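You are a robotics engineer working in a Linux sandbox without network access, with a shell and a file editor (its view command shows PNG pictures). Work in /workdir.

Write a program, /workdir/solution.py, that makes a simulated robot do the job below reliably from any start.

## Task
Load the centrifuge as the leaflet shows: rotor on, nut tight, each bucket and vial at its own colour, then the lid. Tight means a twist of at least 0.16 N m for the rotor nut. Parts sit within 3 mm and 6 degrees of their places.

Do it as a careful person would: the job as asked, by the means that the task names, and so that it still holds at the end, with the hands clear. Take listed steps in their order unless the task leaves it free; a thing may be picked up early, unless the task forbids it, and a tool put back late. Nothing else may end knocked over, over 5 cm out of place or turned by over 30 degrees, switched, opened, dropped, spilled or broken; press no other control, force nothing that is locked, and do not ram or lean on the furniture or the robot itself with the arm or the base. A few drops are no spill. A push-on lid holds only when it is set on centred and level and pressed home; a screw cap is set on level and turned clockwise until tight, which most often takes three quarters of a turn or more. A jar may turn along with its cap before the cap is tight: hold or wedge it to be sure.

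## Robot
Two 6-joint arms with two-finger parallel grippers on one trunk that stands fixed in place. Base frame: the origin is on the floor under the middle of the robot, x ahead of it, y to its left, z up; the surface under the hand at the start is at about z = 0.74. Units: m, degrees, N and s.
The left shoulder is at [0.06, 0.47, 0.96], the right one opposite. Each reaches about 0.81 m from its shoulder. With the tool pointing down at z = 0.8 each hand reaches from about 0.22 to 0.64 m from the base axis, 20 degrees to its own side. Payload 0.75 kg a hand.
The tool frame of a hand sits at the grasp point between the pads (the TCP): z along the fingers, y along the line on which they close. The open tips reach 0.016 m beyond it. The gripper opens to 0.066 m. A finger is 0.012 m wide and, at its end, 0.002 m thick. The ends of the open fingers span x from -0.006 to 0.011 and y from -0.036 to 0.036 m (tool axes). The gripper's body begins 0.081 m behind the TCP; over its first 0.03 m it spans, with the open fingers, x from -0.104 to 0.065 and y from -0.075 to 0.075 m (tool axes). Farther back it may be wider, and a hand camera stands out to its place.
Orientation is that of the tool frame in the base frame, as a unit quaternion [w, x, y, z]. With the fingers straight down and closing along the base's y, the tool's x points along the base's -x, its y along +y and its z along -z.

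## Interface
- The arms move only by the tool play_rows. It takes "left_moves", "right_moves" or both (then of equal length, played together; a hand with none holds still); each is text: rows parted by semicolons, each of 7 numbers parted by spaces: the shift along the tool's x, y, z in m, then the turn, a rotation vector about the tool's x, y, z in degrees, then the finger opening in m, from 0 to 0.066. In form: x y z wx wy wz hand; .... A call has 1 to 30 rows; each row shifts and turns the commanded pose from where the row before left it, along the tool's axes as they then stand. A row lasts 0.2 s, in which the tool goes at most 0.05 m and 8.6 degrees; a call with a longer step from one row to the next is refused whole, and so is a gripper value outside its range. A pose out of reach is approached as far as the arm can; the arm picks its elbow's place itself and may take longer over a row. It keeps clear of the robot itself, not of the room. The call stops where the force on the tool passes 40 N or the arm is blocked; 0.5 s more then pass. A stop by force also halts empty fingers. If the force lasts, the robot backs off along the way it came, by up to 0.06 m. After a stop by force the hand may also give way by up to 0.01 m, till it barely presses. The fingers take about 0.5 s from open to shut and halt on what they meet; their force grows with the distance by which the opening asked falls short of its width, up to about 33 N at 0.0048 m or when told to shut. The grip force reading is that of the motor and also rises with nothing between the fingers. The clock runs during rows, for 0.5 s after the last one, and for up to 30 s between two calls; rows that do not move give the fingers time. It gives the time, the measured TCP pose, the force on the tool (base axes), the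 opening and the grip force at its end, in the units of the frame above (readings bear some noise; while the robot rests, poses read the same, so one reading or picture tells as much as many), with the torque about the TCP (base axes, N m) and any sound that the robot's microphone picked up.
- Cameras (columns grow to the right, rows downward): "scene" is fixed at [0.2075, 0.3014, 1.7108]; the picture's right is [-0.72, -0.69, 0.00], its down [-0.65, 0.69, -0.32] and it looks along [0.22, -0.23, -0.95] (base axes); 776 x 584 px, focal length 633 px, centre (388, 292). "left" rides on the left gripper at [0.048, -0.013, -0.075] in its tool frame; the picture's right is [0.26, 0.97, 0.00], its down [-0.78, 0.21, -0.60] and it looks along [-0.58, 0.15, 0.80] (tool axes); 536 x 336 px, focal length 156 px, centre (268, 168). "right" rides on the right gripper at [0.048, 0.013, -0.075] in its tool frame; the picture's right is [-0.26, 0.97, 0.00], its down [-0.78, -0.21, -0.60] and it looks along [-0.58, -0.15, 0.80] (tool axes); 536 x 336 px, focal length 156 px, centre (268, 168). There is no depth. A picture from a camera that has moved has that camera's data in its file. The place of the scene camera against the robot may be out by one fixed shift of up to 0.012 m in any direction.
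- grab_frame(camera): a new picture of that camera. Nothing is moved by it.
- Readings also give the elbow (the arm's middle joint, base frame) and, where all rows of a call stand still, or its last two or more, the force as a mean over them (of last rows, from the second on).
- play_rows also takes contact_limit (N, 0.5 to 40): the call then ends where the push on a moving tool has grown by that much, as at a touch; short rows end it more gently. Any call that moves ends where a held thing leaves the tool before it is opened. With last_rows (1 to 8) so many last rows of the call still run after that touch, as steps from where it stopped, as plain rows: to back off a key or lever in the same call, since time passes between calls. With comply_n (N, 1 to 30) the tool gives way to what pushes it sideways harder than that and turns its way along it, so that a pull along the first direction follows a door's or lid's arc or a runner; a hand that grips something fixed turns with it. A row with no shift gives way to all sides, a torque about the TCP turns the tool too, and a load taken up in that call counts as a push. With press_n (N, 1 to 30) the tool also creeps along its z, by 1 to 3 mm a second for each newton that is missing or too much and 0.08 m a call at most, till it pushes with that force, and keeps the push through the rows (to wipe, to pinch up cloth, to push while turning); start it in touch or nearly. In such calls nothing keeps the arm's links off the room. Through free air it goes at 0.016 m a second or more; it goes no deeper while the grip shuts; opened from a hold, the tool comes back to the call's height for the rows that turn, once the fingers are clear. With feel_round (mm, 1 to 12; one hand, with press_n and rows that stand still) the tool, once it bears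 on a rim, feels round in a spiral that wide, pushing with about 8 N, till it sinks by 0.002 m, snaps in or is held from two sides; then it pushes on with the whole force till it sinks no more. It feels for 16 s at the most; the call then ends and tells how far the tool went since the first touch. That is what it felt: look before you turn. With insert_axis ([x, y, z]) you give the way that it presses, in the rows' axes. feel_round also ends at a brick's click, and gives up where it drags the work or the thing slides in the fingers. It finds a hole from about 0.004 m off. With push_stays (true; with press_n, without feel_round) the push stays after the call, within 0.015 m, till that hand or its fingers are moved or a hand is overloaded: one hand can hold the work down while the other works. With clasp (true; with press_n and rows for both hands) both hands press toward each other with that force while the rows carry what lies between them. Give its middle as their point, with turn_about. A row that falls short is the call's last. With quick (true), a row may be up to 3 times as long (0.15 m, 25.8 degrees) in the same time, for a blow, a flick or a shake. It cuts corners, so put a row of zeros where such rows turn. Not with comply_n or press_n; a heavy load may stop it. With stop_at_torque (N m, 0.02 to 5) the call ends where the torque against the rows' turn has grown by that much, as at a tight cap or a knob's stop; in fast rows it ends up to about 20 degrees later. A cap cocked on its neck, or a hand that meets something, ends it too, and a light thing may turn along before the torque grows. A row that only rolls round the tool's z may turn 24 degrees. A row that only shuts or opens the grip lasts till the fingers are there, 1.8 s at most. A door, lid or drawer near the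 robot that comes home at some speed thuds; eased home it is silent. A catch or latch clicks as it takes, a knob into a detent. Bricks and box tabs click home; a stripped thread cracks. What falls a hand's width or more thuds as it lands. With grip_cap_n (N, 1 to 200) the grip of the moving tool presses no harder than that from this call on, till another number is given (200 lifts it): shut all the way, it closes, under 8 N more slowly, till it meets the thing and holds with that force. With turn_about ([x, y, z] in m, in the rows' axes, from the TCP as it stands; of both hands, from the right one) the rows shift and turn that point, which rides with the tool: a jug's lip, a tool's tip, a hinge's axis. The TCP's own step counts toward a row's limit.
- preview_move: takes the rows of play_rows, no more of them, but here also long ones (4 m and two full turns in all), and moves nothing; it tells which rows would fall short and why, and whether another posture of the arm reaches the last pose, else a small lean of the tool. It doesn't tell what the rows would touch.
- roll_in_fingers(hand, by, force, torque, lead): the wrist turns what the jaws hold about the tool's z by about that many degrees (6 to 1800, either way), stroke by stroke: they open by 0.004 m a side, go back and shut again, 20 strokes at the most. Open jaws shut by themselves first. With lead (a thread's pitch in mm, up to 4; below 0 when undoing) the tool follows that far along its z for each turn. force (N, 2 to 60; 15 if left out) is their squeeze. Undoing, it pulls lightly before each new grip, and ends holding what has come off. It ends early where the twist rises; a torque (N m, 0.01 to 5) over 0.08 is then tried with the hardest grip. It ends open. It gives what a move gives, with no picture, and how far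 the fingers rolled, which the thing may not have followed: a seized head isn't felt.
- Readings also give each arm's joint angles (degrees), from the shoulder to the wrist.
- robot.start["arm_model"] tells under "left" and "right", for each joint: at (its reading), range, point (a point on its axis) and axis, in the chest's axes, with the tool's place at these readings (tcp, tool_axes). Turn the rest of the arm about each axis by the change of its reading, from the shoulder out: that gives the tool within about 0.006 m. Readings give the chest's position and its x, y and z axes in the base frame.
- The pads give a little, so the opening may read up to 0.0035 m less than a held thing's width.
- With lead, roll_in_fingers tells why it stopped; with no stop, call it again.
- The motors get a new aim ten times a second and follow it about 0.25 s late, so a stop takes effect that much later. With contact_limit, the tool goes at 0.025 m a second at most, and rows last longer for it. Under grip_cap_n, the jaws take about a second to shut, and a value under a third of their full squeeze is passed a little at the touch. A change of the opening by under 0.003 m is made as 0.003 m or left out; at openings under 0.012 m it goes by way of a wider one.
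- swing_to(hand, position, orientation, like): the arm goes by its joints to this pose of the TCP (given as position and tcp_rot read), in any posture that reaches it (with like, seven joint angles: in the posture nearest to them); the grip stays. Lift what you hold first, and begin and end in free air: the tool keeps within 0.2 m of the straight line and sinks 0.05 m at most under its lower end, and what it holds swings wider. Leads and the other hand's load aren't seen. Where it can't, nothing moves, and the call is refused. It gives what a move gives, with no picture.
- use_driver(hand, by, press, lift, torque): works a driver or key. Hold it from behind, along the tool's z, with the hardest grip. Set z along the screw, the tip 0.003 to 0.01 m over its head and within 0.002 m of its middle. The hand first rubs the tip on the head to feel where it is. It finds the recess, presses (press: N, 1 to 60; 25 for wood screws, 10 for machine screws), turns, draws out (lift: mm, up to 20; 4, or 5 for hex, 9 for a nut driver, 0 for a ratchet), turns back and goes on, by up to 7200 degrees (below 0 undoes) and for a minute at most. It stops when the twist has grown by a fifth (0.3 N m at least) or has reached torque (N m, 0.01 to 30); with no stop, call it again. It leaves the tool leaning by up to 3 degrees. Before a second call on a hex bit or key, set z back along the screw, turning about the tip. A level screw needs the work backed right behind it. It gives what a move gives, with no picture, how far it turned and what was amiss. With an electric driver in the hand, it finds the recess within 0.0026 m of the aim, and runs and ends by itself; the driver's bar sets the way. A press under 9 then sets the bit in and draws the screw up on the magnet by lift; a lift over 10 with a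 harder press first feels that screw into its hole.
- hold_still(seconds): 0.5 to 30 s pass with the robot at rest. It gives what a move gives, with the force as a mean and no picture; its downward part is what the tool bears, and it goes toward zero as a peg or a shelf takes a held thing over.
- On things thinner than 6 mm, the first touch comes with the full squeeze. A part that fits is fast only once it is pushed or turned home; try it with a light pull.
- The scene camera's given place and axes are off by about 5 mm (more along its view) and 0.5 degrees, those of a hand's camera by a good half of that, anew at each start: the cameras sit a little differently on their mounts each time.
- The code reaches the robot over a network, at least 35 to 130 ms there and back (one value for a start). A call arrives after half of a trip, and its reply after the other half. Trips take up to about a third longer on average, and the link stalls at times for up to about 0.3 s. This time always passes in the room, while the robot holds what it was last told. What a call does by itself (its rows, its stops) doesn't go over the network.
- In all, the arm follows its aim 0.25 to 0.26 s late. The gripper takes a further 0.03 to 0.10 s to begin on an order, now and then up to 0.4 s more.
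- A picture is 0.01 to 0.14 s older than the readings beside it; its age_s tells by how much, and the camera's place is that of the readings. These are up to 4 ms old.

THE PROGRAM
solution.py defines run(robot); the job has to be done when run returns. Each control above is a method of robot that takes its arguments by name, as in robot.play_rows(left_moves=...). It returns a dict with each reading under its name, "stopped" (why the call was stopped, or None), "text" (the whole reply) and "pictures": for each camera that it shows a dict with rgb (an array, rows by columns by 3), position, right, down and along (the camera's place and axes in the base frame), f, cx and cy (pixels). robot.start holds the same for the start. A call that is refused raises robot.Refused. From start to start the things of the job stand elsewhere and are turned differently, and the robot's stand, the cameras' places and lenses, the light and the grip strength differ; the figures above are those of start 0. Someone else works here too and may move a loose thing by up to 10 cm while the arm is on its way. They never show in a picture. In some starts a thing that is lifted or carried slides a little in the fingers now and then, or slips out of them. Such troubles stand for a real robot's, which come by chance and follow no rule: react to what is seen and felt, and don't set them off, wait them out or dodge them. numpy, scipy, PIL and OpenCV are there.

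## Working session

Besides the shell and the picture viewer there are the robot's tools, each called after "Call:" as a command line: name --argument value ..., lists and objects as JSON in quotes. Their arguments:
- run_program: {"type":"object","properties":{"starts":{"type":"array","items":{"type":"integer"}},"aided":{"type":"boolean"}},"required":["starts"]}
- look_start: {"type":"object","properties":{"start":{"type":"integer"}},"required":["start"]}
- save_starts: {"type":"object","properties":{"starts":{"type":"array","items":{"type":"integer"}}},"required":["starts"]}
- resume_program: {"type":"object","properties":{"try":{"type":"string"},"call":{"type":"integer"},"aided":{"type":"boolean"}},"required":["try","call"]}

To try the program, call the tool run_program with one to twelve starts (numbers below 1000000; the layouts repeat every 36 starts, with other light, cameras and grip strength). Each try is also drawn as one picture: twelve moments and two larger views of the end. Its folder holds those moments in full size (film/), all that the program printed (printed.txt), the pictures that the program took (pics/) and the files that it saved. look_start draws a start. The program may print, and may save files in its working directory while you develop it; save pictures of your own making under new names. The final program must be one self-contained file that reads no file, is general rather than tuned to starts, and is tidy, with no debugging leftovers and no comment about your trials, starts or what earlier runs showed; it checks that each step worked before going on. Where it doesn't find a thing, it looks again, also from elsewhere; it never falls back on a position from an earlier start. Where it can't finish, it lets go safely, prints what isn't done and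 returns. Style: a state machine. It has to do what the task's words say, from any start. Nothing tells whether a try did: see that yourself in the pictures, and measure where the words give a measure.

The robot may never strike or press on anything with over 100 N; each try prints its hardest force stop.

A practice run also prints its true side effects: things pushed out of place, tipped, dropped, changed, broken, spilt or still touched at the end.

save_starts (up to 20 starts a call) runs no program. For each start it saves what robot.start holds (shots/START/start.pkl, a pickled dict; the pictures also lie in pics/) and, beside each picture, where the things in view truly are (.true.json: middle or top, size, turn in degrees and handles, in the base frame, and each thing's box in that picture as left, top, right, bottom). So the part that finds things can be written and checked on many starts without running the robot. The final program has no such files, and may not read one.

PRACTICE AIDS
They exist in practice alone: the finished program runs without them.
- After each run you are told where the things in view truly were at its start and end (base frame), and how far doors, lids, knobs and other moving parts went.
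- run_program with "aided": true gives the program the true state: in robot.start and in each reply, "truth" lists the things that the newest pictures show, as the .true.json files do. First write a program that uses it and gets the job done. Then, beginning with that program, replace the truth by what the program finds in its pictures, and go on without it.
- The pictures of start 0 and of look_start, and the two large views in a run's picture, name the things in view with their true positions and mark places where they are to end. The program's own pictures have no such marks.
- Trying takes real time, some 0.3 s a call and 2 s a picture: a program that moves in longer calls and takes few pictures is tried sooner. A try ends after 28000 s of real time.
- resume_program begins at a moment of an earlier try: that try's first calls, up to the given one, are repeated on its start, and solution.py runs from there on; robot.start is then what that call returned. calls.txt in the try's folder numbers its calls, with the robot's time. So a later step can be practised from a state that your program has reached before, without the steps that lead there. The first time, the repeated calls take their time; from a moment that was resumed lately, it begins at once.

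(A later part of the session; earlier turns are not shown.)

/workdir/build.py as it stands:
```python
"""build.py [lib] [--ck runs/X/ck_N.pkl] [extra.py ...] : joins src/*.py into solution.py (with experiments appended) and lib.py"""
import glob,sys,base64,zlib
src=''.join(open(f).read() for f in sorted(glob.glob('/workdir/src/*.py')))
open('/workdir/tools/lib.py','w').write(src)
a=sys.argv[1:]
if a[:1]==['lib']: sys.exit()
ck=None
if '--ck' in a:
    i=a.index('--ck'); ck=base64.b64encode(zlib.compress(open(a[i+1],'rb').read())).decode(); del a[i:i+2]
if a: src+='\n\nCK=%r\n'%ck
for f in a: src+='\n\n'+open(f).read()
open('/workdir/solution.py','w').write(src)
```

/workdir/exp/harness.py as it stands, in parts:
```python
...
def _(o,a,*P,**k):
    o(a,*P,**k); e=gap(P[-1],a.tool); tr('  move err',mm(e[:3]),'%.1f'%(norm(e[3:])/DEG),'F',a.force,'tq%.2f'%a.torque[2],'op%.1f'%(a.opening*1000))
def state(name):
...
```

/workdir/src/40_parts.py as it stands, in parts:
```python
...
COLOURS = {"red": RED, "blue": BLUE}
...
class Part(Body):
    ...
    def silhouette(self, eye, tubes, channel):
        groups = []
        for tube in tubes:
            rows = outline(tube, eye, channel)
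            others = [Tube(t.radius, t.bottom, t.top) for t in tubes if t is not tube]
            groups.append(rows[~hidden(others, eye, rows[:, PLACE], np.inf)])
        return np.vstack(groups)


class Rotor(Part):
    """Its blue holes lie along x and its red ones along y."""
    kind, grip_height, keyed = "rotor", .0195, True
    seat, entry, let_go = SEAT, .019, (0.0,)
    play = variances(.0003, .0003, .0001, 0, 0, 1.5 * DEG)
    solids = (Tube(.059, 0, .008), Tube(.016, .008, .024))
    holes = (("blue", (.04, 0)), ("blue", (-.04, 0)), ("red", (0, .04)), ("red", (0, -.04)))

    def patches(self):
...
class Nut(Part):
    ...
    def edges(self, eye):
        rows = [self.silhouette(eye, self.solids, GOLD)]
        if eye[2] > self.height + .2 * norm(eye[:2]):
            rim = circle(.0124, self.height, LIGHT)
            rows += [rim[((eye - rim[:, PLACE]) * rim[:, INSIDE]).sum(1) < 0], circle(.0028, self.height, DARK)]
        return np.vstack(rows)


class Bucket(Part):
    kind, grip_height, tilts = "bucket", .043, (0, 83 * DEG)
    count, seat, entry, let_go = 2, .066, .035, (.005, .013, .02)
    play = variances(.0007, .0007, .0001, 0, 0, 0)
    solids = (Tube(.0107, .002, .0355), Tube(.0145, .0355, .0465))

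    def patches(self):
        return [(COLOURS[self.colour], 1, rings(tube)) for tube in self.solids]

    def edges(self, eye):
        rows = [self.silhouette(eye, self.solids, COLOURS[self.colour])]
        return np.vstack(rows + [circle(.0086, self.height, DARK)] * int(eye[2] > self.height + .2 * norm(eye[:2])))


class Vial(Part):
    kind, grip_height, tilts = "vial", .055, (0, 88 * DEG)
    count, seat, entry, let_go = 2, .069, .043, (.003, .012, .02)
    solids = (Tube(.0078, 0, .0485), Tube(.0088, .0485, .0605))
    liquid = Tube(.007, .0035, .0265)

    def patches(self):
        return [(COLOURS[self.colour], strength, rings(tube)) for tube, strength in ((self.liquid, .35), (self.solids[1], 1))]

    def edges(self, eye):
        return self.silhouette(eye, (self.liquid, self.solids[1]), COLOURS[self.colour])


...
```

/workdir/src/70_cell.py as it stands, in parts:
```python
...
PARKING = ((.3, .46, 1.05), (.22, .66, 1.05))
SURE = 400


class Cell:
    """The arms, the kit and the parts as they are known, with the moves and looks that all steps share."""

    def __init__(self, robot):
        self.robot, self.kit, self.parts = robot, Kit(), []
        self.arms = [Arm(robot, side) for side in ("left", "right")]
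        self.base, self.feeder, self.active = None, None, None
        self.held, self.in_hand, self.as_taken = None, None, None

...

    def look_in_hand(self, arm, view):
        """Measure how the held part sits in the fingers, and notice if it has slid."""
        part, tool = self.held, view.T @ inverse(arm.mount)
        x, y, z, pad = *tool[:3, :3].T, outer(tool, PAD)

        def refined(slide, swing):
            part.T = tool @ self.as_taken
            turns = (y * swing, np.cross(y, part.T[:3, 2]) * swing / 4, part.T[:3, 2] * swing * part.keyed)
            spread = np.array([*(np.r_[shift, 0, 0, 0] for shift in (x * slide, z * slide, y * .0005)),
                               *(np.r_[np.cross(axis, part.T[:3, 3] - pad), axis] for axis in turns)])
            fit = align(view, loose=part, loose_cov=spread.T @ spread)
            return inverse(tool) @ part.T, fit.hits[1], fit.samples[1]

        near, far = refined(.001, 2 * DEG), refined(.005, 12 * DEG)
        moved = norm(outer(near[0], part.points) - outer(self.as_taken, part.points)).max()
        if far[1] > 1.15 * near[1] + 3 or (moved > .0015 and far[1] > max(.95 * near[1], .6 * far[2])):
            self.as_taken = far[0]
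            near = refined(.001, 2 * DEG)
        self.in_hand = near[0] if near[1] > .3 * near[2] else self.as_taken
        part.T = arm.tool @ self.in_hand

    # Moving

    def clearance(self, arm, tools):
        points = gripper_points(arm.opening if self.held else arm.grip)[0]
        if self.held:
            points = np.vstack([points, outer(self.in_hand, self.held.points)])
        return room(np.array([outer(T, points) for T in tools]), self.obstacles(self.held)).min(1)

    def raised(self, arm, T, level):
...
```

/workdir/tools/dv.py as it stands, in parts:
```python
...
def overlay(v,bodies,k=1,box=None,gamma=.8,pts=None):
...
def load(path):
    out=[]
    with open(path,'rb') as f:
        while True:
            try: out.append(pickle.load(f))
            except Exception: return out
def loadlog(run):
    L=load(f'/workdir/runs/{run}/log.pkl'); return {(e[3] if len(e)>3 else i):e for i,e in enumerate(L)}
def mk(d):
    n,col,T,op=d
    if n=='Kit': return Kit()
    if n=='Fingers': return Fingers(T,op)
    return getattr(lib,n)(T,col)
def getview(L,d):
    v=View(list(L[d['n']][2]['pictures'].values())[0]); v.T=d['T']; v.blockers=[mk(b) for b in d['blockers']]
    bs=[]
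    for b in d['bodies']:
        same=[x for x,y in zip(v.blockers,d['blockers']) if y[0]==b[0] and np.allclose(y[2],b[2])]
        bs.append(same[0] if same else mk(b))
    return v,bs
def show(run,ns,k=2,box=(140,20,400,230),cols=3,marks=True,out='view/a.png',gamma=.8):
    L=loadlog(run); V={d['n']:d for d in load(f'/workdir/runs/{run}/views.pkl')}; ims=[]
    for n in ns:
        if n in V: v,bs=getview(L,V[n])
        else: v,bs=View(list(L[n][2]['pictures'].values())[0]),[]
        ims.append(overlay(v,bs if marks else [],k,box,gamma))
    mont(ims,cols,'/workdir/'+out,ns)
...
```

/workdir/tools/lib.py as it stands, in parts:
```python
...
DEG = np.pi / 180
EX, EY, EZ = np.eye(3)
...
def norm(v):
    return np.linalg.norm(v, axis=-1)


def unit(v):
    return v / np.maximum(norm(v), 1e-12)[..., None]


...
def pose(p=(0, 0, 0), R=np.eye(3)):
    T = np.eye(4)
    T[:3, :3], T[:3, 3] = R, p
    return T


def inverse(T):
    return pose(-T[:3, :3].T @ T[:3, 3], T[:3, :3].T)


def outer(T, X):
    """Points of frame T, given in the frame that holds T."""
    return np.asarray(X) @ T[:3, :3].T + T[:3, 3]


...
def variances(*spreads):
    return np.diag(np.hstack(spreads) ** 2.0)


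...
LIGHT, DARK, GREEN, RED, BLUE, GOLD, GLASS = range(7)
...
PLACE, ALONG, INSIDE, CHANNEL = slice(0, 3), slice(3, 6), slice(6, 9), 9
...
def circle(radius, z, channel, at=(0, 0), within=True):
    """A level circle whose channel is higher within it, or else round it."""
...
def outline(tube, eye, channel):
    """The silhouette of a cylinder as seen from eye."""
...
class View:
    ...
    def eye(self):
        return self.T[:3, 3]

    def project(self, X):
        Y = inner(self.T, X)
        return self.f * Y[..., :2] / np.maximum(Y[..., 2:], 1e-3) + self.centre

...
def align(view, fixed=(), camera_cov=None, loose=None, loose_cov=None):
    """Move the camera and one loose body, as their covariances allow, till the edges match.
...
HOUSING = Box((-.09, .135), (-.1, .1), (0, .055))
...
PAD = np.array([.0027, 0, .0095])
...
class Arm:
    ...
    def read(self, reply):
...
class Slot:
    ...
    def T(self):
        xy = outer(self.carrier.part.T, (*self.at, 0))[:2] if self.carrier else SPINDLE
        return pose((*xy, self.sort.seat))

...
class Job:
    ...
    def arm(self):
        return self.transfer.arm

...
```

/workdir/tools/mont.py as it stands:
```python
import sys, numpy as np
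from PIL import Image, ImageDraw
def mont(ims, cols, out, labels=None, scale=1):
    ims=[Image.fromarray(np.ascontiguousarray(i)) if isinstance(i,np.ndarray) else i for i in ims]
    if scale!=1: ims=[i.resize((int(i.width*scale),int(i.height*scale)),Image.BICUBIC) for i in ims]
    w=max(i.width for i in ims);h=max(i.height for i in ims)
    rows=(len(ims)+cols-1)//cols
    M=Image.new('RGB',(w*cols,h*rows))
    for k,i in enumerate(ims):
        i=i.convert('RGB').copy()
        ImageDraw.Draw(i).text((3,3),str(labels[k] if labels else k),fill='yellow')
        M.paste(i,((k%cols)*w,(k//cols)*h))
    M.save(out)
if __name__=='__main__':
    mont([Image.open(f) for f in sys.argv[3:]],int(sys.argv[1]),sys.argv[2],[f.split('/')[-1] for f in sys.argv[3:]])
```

```bash
cd /workdir; cat > tools/sum.py <<'EOF'
import sys,re
for run in sys.argv[1:]:
    L=open(f'/workdir/runs/{run}/trace.txt').read().split('\n'); print('#',run); cur=''; st=''
    for i,l in enumerate(L):
        m=re.match(r' *(\d+) == (\w+) t(\d+) ?(.*)',l)
        if m:
            st=m[2]
            if st in('approach','tighten','survey','finish','put_aside'):
                if cur: print(cur)
                cur='%s %s'%(m[1],m[4].split('[')[0]+(' t'+m[4].split(' t')[1].split()[0] if m[4] and ' t0' not in m[4] else '') if st=='approach' else st.upper())
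        elif ' plan ' in l: w=l.split(); cur+=' %s%s/%s%s'%(w[2][0].upper(),w[4],w[6],'' if w[-1]=='True' else ' STAGE')
        elif 'SETBACK' in l: cur+=' !!%s:%s'%(l.split()[0],l.split('SETBACK')[1][:70])
        elif 'END' in l or 'CUT' in l or 'Error' in l: print(cur); cur=l[:40]
        elif ' held ' in l:
            if 'SLID' in l: cur+=' slid'+re.sub(r' +',' ',re.search(r'SLID(\[.*?\]\[.*?\])',l)[1])
            if st=='insert':
                o=[float(x) for x in re.search(r'off\[(.*?)\]',l)[1].split()]
                if 'STAB' in L[i-2]: cur+=' (%.1f %.1f %.0f)'%tuple(o)
        elif 'stock' in l and not l.endswith('[] + []') and int(l.split()[0])>3: cur+=' '+re.sub(r' +',' ',l.split('stock')[1]).replace("'",'').replace('.','')[:150]
        elif 'look2' in l: cur+=' look2'
        elif '!!' in l and 'stopped' not in l: cur+=' '+l.split('!!')[1][:80]
        elif '!!' in l and st=='tighten': cur+=' stop@'+l.split()[0]
    print(cur)
EOF
sed -i "s/tr('  move err',/tr('  move err' if k.get('free',True) else '  STAB err',/" exp/harness.py; python tools/sum.py 022_start7; grep -A12 -m1 "!!" runs/022_start7/trace.txt | cut -c1-330;  awk '/== approach.*vial/{n++} n>=1' runs/022_start7/trace.txt | grep "off\[" | awk -F'off' '{printf "%s ", $2}' | sed 's/  */ /g'; tail -22 runs/022_start7/trace.txt | cut -c1-140
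```

```text
# 022_start7
93 TIGHTEN stop@190 stop@196
198 blue bucket L23/1.8
200 blue bucket L23/1.8 slid[ 0.3 -0.3 -2.8][ 0.9 -2.2 -0.4]
225 red bucket R23/1.6
228 red bucket R23/1.7 slid[-1.6 0.5 -1.4][-0.4 -3.2 0.1]
252 red bucket R0/5.2 STAGE
271 red bucket L7/0.2 slid[ 0.5 -1.8 -1.5][ 2. -0.3 -0.3]
297 blue bucket R23/2.7 slid[-0.7 0.9 -2.4][-0.7 -2.2 0.3]
324 blue vial L23/1.9 slid[-2. -0.9 2.2][ 1. -1.3 -0.4] slid[ 2.1 0.1 -1.5][ 0.1 2.1 -0.1] slid[-2.4 -0.3 1.6][ 0.4 -2.3 -0.2]
351 red vial L23/1.4 slid[-3.5 -0.4 3.4][ 0.6 -2.5 -0.2]
376 blue vial L7/0.2 slid[-3.4 2.9 1.6][-2.7 -2.2 0.4]
401 red vial L7/0.2 slid[-2.2 -0.3 -0.4][ 0.2 -2.6 -0. ] slid[-2.1 -0. -0.6][-0.3 -2.7 0. ] slid[13.6 -1. -3. ][ 1. 14.3 -0. ] slid[-9.2 2. 3.7][-1.7 -8.6 0.5]
449 lid L15/0.7 slid[-1. 0.4 0.8][-0.3 -0.8 0.1] slid[ 0.9 -0.1 -0.7][ 0. 0.7 -0. ]
473 FINISH
474 END real 1071 of 1136 []
190    !! [('stopped', 'stopped in row 3 (left hand): the torque grew by the amount asked; the commanded pose is now the measured one'), ('stopped in row 3 (left hand)', 'the torque grew by the amount asked; the commanded pose is now the measured one')]
192   move err [ 0.6 -2.   2.7] 2.0 F [-12.4  15.1  -1.9] tq-0.10 op34.4
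193   look 638/801 d[ 0.2 -0.1  0.1]0.1 rotor nut 91/94 [-0.   0.1  0. ]0.0 z117.1
194   move err [-0.3 -1.   0. ] 0.9 F [ 16.3 -18.3  -0.6] tq0.09 op34.4
196    !! [('stopped', 'stopped in row 3 (left hand): the torque grew by the amount asked; the commanded pose is now the measured one'), ('stopped in row 3 (left hand)', 'the torque grew by the amount asked; the commanded pose is now the measured one')]
198   move err [-1.   0.1 -5.5] 0.6 F [ 2.8 -2.6 -5.7] tq-0.03 op34.4
198 == choose t380 
198 == approach t380 blue bucket[-117. -111.   21.] t0 d615
198   plan left lean 23 cost 1.8 op43 [75.2  0.3 66. ] 0.005 True
200   look 149/219 d[-1.7  0.2  0.4]0.3
200   stock - [] + []
200 == choose t386 
200 == approach t386 blue bucket[-118. -115.   21.] t0 d850
[-0.9 6.8 76.1]t2.7 [ 4.6 1. 58.6]t2.2 [-0.7 -0.6 45.4]t0.1 [-0.4 -0.3 35.9]t1.4 [ 0.3 -2.9 4.1]t1.9 [ 1.4 6.4 74.7]t1.7 [ 2.2 2.2 61.6]t0.4 [-0.4 0.6 51.6]t0.7 [ 0.9 -0.2 34.6]t0.4 [ 1.2 -1.2 3.3]t0.3 [ 5.2 4.4 73.1]t3.2 [ 1.4 2.8 60.7]t0.9 [ 0.7 -0.8 46.9]t0.5 [ 0.7 0.9 35.2]t0.6 [ 1.5 -1.1 4.6]t0.7 [ 2.8 5.3 74.2]t1.5 [-0.7 1.6 60.5]t0.4 [ 2. -0.7 48.2]t2.8 [ 1. -1.1 42.2]t0.8 [-11.3 8.4 63.5]t14.6 [-1.6 -0.5 49.1]t0.4 [ 2.2 -1.4 42.7]t1.2 [ 0.2 -0.9 62.7]t0.9 [-0.8 0.8 47.7]t0.4 [ 2.7 -2.2 42.8]t0.6 [-1.4 2.9 57.6]t1.9 [ 9.8 -7.5 52. ]t10.2 [ 1.7 -0.4 34.1]t0.3 [ 1.2 -0.8 2.7]t0.4 [ 3.8 2. 39.8]t1.4 [ 2. 1.2 27.1]t0.4 [ 0.1 -0.9 12. ]t0.2 [-0.4 -0.5 0.1]t0.1 [ 0.5 -1.2 -0.1]t0.1 461   look 474/700 d[0.1 0.3 0.3]0.2
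461     held 101/136 101/136 101/136[ 0.  0. -0.][ 0.  0. -0.] SLID[-1.   0.4  0.8][-0.3 -0.8  0.1] off[ 3.8  2.  39.8]t1.4
462   move err [1.6 1.  2.4] 0.7 F [1.2 0.1 2. ] tq-0.02 op25.0
463   look 456/698 d[ 0.1 -0.  -0.4]0.0
463     held 102/136 103/136[ 0.  -0.1 -0.1][ 0.2 -0.  -0. ] off[ 2.   1.2 27.1]t0.4
464   move err [ 0.3 -0.8  1.4] 0.2 F [ 1.2 -0.4  2.2] tq-0.01 op25.0
465   move err [ 0.2 -0.8  0.5] 0.2 F [ 1.1 -1.8  1.7] tq0.01 op25.0
466   look 401/690 d[-0.   0.  -0.4]0.1
466     held 92/136 105/136[ 0. -0.  0.][ 0.1  0.1 -0. ] off[ 0.1 -0.9 12. ]t0.2
467   move err [ 0.2 -0.4  0.8] 0.2 F [ 4.  -4.1  5.5] tq0.06 op25.0
468   look 353/685 d[-0.2 -0.1 -0. ]0.1
468     held 104/134 105/135[ 0.4 -0.2 -0.4][ 0.1  0.2 -0. ] off[-0.4 -0.5  0.1]t0.1
469   move err [ 0.4 -1.6  2.8] 0.6 F [ 7.1 -8.4 11.2] tq0.01 op25.0
470   look 353/686 d[-0.   0.3  0. ]0.0
470     held 105/135 109/135 107/135[-0.  0.  0.][-0.  0.  0.] SLID[ 0.9 -0.1 -0.7][ 0.   0.7 -0. ] off[ 0.5 -1.2 -0.1]t0.1
470 == release t748 
472   move err [ 0.3  0.6 -1.1] 0.1 F [ 1.9 -2.6 -4.9] tq0.04 op33.1
472 == check t753 lid[ 36.  -1. 133.] t0 d0
473   look 435/703 d[-0.2  0.2  0.1]0.0 lid 118/152 [ 1.  -0.5 -0.9]0.4 z103.6
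473 == choose t753 
473 == finish t753 
474 END real 1071 of 1136 []
```

View /workdir/runs/022_start7/film.png

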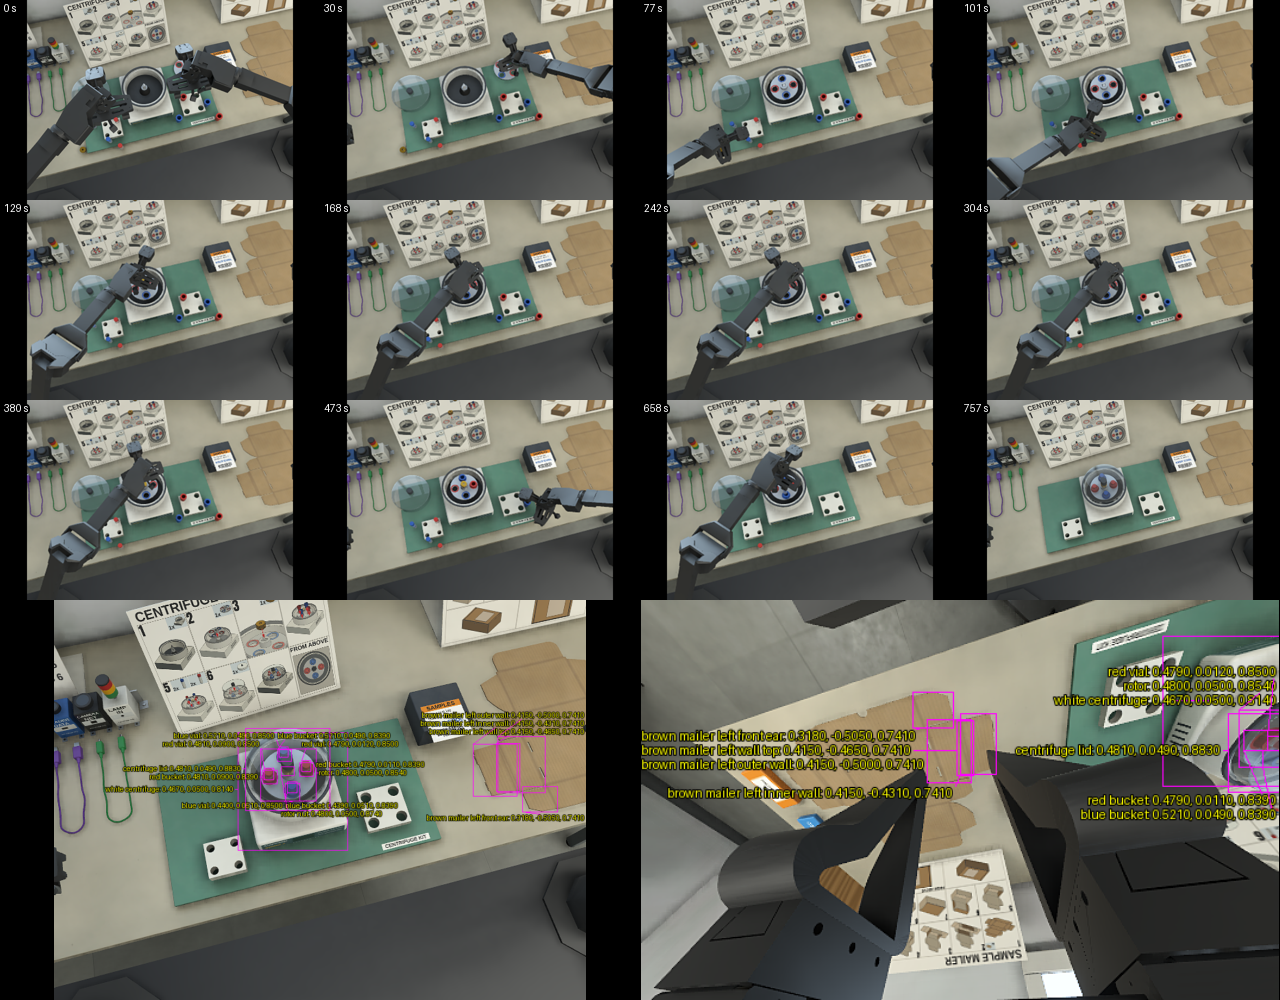

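```bash
cd /workdir; sed -n '/^324 == approach/,/^351 == approach/p' runs/022_start7/trace.txt | grep -E "look|held|move" | cut -c1-150 | head -34; cd tools; python - <<'EOF'
from dv import *
show('022_start7',[331,336,340,343,345,347],k=4,box=(215,75,320,165),cols=3)
EOF
```

```text
327   look 122/147 d[-1.2 -0.3 -0.4]0.2
328   move err [ 1.6 -3.6 -0.6] 0.4 F [ 0.8 -1.3  4.4] tq0.16 op32.0
329   look 120/126 d[-0.1 -0.   0.2]0.1 vial 60/85 [0.  0.1 0. ]0.0 z-0.0
330   move err [ 1.  -2.3 -0.9] 0.5 F [ 0.7 -1.8  3.6] tq0.13 op32.0
331   look 136/141 d[-0.2 -0.2  0. ]0.1 vial 72/91 [0.1 0.  0. ]0.0 z-0.0
332   move err [ 0.4 -1.2 -0.9] 0.2 F [ 6.  -3.6 -5.6] tq-0.03 op32.0
333   move err [-0.3  0.   1. ] 0.3 F [ 7.2 -3.8 -5.8] tq-0.11 op32.0
335   look 128/134 d[ 0.3 -0.2  0. ]0.0 vial 66/80 [-0.3  1.6  0. ]0.0 z-0.0
336   move err [-0.5  1.8  0.2] 0.4 F [ 1.3  0.4 -6. ] tq-0.11 op16.6
337   look 141/187 d[-0.2  0.4 -0.2]0.1
337     held 61/80 63/76 64/75[-0.  -0.   0.1][ 0.1  0.  -0. ] SLID[-2.  -0.9  2.2][ 1.  -1.3 -0.4]
339   look 420/483 d[-0.6  0.6  1.1]0.5 bucket 22/62 [-0.2 -0.3 -0. ]0.0 z65.2
339     held 60/76 61/78 58/77[-0. -0. -0.][ 0.  0. -0.] SLID[ 2.1  0.1 -1.5][ 0.1  2.1 -0.1] off[-0.9  6.8 76.1]t2.7
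340   move err [ 2.7  2.4 -1.6] 0.5 F [ 16.4 -15.    0.7] tq0.02 op16.6
341   look 402/463 d[-0.3  0.2 -0.2]0.1 bucket 14/58 [ 0.1 -0.1  0. ]0.0 z65.2
341     held 55/76 53/74 56/74[-0.  -0.   0.1][ 0.  0. -0.] SLID[-2.4 -0.3  1.6][ 0.4 -2.3 -0.2] off[ 4.6  1.  58.6]t2.2
342   move err [0.8 2.3 0.5] 0.2 F [-14.2  12.4  -3.4] tq-0.03 op16.6
343   move err [-0.7 -0.8 -2.4] 0.1 F [-6.9  6.   0.3] tq-0.02 op16.6
344   look 414/476 d[0.  0.1 0.1]0.1 bucket 13/54 [-0.3 -0.5 -0. ]0.0 z65.2
344     held 56/74 58/72[ 0.2 -0.2  0.3][ 0.1  0.1 -0. ] off[-0.7 -0.6 45.4]t0.1
345   move err [ 0.5 -1.1  0.9] 0.1 F [ 0.3 -1.7  3.6] tq0.01 op16.6
346   look 399/455 d[ 0.1 -0.1 -0.2]0.0 bucket 17/55 [-0.1  0.3 -0. ]0.0 z65.2
346     held 53/63 52/61[ 1.3 -0.2 -0.4][ 0.2  1.5 -0.1] off[-0.4 -0.3 35.9]t1.4
347   move err [-0.4 -1.8  1.1] 0.3 F [ 13.1 -12.8  -0.3] tq0.00 op16.6
348   look 228/384 d[-0.7 -0.2 -0.3]0.3 bucket 9/48 [-0.4 -0.5 -0. ]0.0 z65.2
348     held 25/30 25/30[-0.3  0.2  0. ][-0.  -0.3  0. ] off[ 0.3 -2.9  4.1]t1.9
350   move err [1.8 0.8 0.1] 0.2 F [ 2.2 -1.5 -5.4] tq0.01 op24.7
351   look 340/474 d[0.  0.6 0.5]0.1 vial 27/37 [-1.   1.3 -0.2]1.1 z68.8Traceback (most recent call last):
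  File "<stdin>", line 2, in <module>
  File "/workdir/tools/dv.py", line 58, in show
    else: v,bs=View(list(L[n][2]['pictures'].values())[0]),[]
                         ~~~~~~~^^^^^^^^^^^^
KeyError: 'pictures'
```

```bash
cd /workdir/tools; python - <<'EOF'
from dv import *
show('022_start7',[331,337,339,341,344,346],k=4,box=(215,85,320,185),cols=3)
EOF
```

```text
(no output)
```

View /workdir/view/a.png

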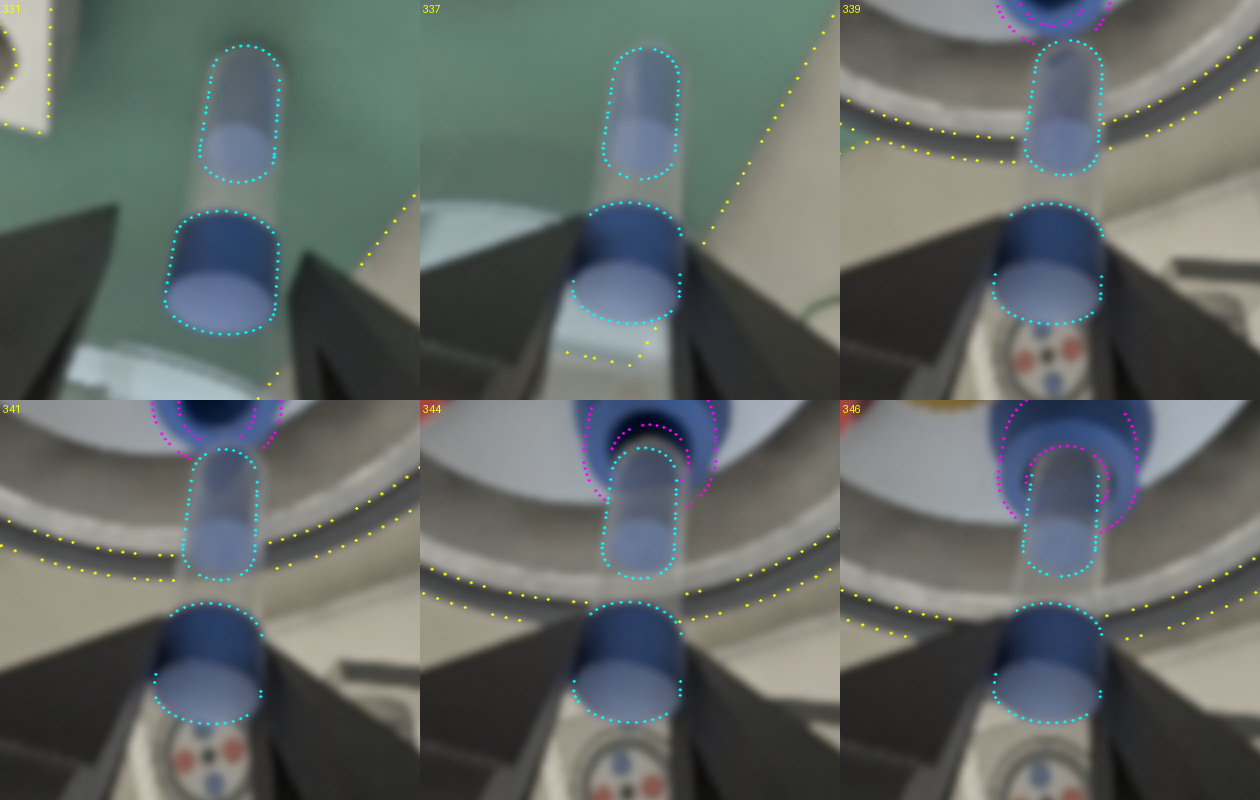

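```bash
cd /workdir/tools; grep -E "look.*bucket" ../runs/022_start7/trace.txt | awk '$1>320{printf "%s:%s ",$1,$0~/bucket/?gensub(/.*bucket ([0-9\/]*).*/,"\\1",1):""}'; python - <<'EOF'
from dv import *
run='022_start7'; L=loadlog(run); V={d['n']:d for d in load(f'/workdir/runs/{run}/views.pkl')}; ims=[]
ns=[n for n,d in V.items() if n>330 and len(d['bodies'])==3 and d['bodies'][2][0]=='Bucket']
ns=[ns[i] for i in (0,1,5,6,10,11,15,16)]
for n in ns:
    v,bs=getview(L,V[n]); b=bs[2]; u=v.project(outer(b.T,[0,0,.044])).astype(int)
    ims.append(overlay(v,[],6,(u[0]-26,u[1]-26,u[0]+26,u[1]+26),pts=v.project(np.vstack([outer(b.T,circle(r,.0465,0)[::3,:3]) for r in(.0086,.0145)]))))
mont(ims,4,'../view/a.png',ns)
EOF
```

```text
324:59/84 339:22/62 341:14/58 344:13/54 346:17/55 348:9/48 364:43/61 366:36/54 369:31/52 371:20/54 373:13/51 389:31/46 391:33/46 394:26/47 396:19/50 398:8/45 413:18/48 415:19/46 418:14/48 420:10/51 423:15/46 426:36/52 428:23/55 431:38/54 434:39/52 436:40/56 439:39/53 442:37/55 444:25/54 446:10/49 
```

View /workdir/view/a.png

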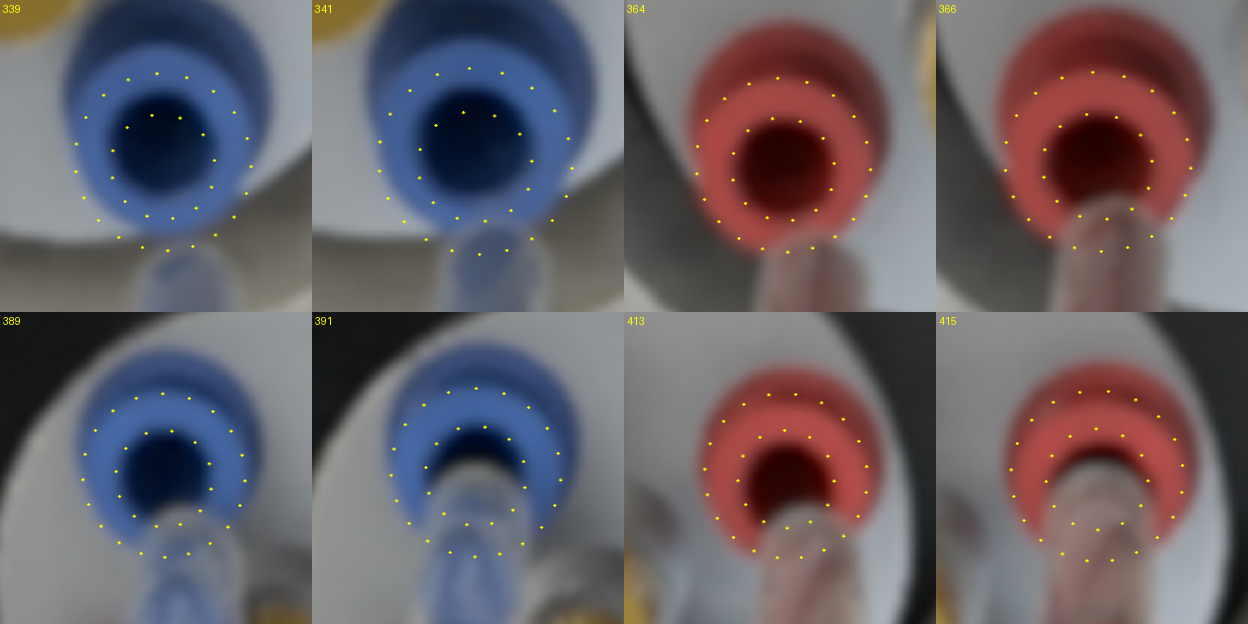

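```bash
cd /workdir; python - <<'EOF'
p='/workdir/src/40_parts.py'; s=open(p).read()
s=s.replace('''        return np.vstack(groups)


class Rotor''','''        return np.vstack(groups)

    def top_edges(self, eye, tube, bore=0.0):
        """Where the lit top of a tube meets its darker side, and its dark bore."""
        rim = circle(tube.radius, tube.top, LIGHT)
        rim = rim[(unit((eye - rim[:, PLACE]) * [1, 1, 0]) * rim[:, INSIDE]).sum(1) < -.3]
        rows = np.vstack([rim[:len(rim) * (not self.lying)], circle(bore, tube.top, DARK)[:99 * (bore > 0)]])
        return rows[:len(rows) * int(eye[2] > tube.top + .2 * norm(eye[:2]))]


class Rotor''')
old=s[s.index("        rows = [self.silhouette(eye, self.solids, GOLD)]"):s.index("class Bucket")]
s=s.replace(old,'''        return np.vstack([self.silhouette(eye, self.solids, GOLD), self.top_edges(eye, self.solids[1], .0028)])


''')
old=s[s.index("        rows = [self.silhouette(eye, self.solids, COLOURS[self.colour])]"):s.index("class Vial")]
s=s.replace(old,'''        rows = self.silhouette(eye, self.solids, COLOURS[self.colour])
        if self.T[2, 3] > HOUSING.high[2] + .005 and self.T[2, 3] < self.seat + .012:
            # In the rotor it stands on a ring of its own colour, which swallows its lower outline.
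            rows = rows[rows[:, 2] > self.height - 1e-4]
        return np.vstack([rows, self.top_edges(eye, self.solids[1], .0086)])


''')
s=s.replace('''        return self.silhouette(eye, (self.liquid, self.solids[1]), COLOURS[self.colour])
''','''        tubes = (self.liquid, self.solids[1])
        return np.vstack([self.silhouette(eye, tubes, COLOURS[self.colour]), *(self.top_edges(eye, tube) for tube in tubes)])
''')
s=s.replace("play = variances(.0007, .0007, .0001, 0, 0, 0)","play = variances(.0012, .0012, 0, 0, 0, 0)")
open(p,'w').write(s)
p='/workdir/src/70_cell.py'; s=open(p).read()
i=s.index("    def look_in_hand"); j=s.index("    # Moving")
s=s[:i]+'''    def look_in_hand(self, arm, view):
        """Measure how the held part sits in the fingers, and notice if it has slid or swung."""
        part, tool = self.held, view.T @ inverse(arm.mount)
        near, far = (fit_in_hand(view, part, tool, self.as_taken, *doubt) for doubt in ((.0004, .6 * DEG), (.005, 10 * DEG)))
        moved = norm(outer(far.hold, part.points) - outer(self.as_taken, part.points)).max()
        if far.hits > 1.1 * near.hits + 2 or (moved > .0015 and far.hits >= max(near.hits, .6 * far.samples)):
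            self.as_taken = far.hold
            near = far
        self.in_hand = near.hold
        part.T = arm.tool @ self.in_hand

'''+s[j:]
s=s.replace('''class Cell:''','''InHand = namedtuple("InHand", "hold hits samples")


def fit_in_hand(view, part, tool, hold, slide, swing):
    """Fit a held part's pose in the tool's frame: it slides mostly downward, and swings about the pads."""
    part.T, closing = tool @ hold, tool[:3, 1]
    across = unit(np.cross(closing, EZ))
    shifts = (np.cross(closing, across) * slide, across * slide / 5, closing * .0003)
    turns = (closing * swing, np.cross(closing, part.T[:3, 2]) * (.3 * DEG + swing / 15), part.T[:3, 2] * swing * part.keyed)
    spread = np.array([*(np.r_[shift, 0, 0, 0] for shift in shifts),
                       *(np.r_[np.cross(axis, part.T[:3, 3] - outer(tool, PAD)), axis] for axis in turns)])
    fit = align(view, loose=part, loose_cov=spread.T @ spread)
    return InHand(inverse(tool) @ part.T, fit.hits[1], fit.samples[1])


class Cell:''').replace("SURE = 400\n\n\nInHand","SURE = 400\n\nInHand")
open(p,'w').write(s)
EOF
python build.py lib; cd tools; cat > inhand.py <<'EOF'
from dv import *
run=sys.argv[1]; L=loadlog(run); VV=load(f'/workdir/runs/{run}/views.pkl'); anchor=None; last=None; line=''
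byn={}
for d in VV: byn.setdefault(d['n'],[]).append(d)
for n,ds in byn.items():
    d=ds[-1]
    if d['blockers'][0][0]!='Fingers': continue
    held=len(ds)==2 and len(d['bodies'])<=3
    if not held:
        if len(d['bodies'])==2: last=d
        if line: print(line)
        anchor=None; line=''; continue
    v,bs=getview(L,d); p=mk(d['bodies'][1]); tool=d['blockers'][0][2]
    v.blockers=[b for b in v.blockers if not(isinstance(b,Part) and type(b) is type(p) and norm(b.middle-p.middle)<.02)]+[p]
    if anchor is None: anchor=inverse(last['blockers'][0][2])@last['bodies'][1][2]; line='%d %s'%(n,p)
    f=fit_in_hand(v,p,tool,anchor,.005,10*DEG); a=tool@anchor; e=(p.T[:3,3]-a[:3,3])*1000; across=unit(np.cross(tool[:3,1],EZ))
    line+=' |%.1f %.1f %.1f %d%%'%(e@across,e@tool[:3,1],e[2],100*f.hits/f.samples)
    if len(d['bodies'])==3 and d['bodies'][2][0]=='Bucket':
        b=[x for x in v.blockers if isinstance(x,Bucket) and norm(x.T[:3,3]-d['bodies'][2][2][:3,3])<.005][0]; r=[x for x in v.blockers if isinstance(x,Rotor)][0]
        H=min((outer(r.T,(*at,0)) for _,at in r.holes),key=lambda h:norm(h-b.T[:3,3])); b.T=pose((*H[:2],.066)); ff=align(v,loose=b,loose_cov=b.play)
        line+=' B(%.1f %.1f %d%%)'%(*ff.step[6:8]*1000,100*ff.hits[1]/max(ff.samples[1],1))
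EOF
python inhand.py 022_start7
```

```text
211 blue bucket |-0.7 -0.0 1.6 81% |-0.7 -0.2 1.2 81% |-1.2 -0.1 1.2 77% |-1.6 -0.3 1.3 65% |-1.5 -0.1 1.2 72% |1.0 -0.2 0.7 75%
238 red bucket |1.2 0.4 1.6 71% |1.0 0.5 1.7 78% |1.1 0.3 1.5 70% |1.1 0.3 1.5 75% |1.4 0.1 1.5 73% |1.5 0.2 1.3 67%
262 red bucket |0.3 0.3 0.5 69% |0.2 0.5 0.7 73% |0.2 0.4 0.7 71% |0.2 0.4 0.7 68%
283 red bucket |0.3 -0.4 0.6 63% |-0.5 -1.6 1.2 69% |-0.3 -1.2 1.2 60% |0.1 -1.2 1.1 62% |3.5 -0.3 1.2 61% |-0.0 -0.2 0.6 79%
310 blue bucket |0.2 0.5 1.8 66% |-0.1 0.7 1.8 61% |-0.2 1.2 1.9 68% |0.8 1.1 1.7 71% |-0.0 0.5 1.8 62% |0.9 0.4 1.5 63%
337 blue vial |-0.1 -1.1 -0.5 76% |-0.0 -0.6 -0.3 75% B(0.4 -0.2 91%) |0.0 0.3 -0.0 77% B(0.5 -0.2 85%) |-0.1 0.5 -0.2 72% B(0.5 -0.2 92%) |-0.1 -0.4 -0.6 63% B(4.0 -1.5 67%) |0.6 0.2 -0.2 87% B(1.1 -2.0 50%)
362 red vial |3.5 -0.6 -0.9 66% |1.9 -0.4 -1.1 62% B(-0.8 -0.3 86%) |-1.0 -0.5 -0.4 57% B(-0.8 -0.4 88%) |1.5 0.5 -1.1 57% B(-0.7 -0.5 94%) |-0.4 -0.0 -0.7 56% B(-1.6 0.9 50%) |-0.7 0.2 -0.6 68% B(-1.9 0.4 50%)
387 blue vial |1.3 0.3 -0.6 60% |1.2 0.9 -0.4 53% B(1.5 1.3 91%) |3.6 0.1 -0.9 55% B(1.4 1.0 87%) |0.2 0.1 -0.5 51% B(1.4 1.1 76%) |1.3 -0.6 0.2 62% B(-0.7 1.9 55%) |3.7 0.0 0.2 67% B(0.4 1.1 44%)
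411 red vial |0.5 0.7 0.1 63% |2.2 -0.3 0.3 62% B(2.6 -0.4 80%) |1.9 -0.3 0.1 55% B(2.7 -0.4 85%) |4.6 -0.3 0.0 55% B(2.6 -0.4 56%) |4.4 -0.5 -0.0 51% B(1.4 0.1 17%) |2.0 -0.4 0.0 50% B(2.7 -0.3 76%) |4.8 0.6 1.3 70% B(2.7 0.1 82%) |3.8 0.4 1.3 65% B(4.1 -1.0 84%) |0.5 -0.3 -0.1 51% B(3.6 -0.5 77%) |3.3 0.4 1.0 64% B(3.7 -0.5 90%) |0.4 0.4 0.5 62% B(4.1 -0.8 80%) |-0.8 0.4 0.6 65% B(3.9 -0.7 84%) |-0.7 0.4 0.4 59% B(3.9 -0.6 82%) |0.6 -0.4 0.5 52% B(0.3 0.2 50%) |-4.1 -0.0 0.2 63% B(0.6 0.8 17%)
459 lid |0.2 0.0 -0.1 68% |1.1 0.3 -0.4 73% |1.1 0.2 -0.4 75% |1.0 0.1 -0.3 76% |0.5 0.2 -0.1 78% |0.1 0.3 -0.1 80%
```

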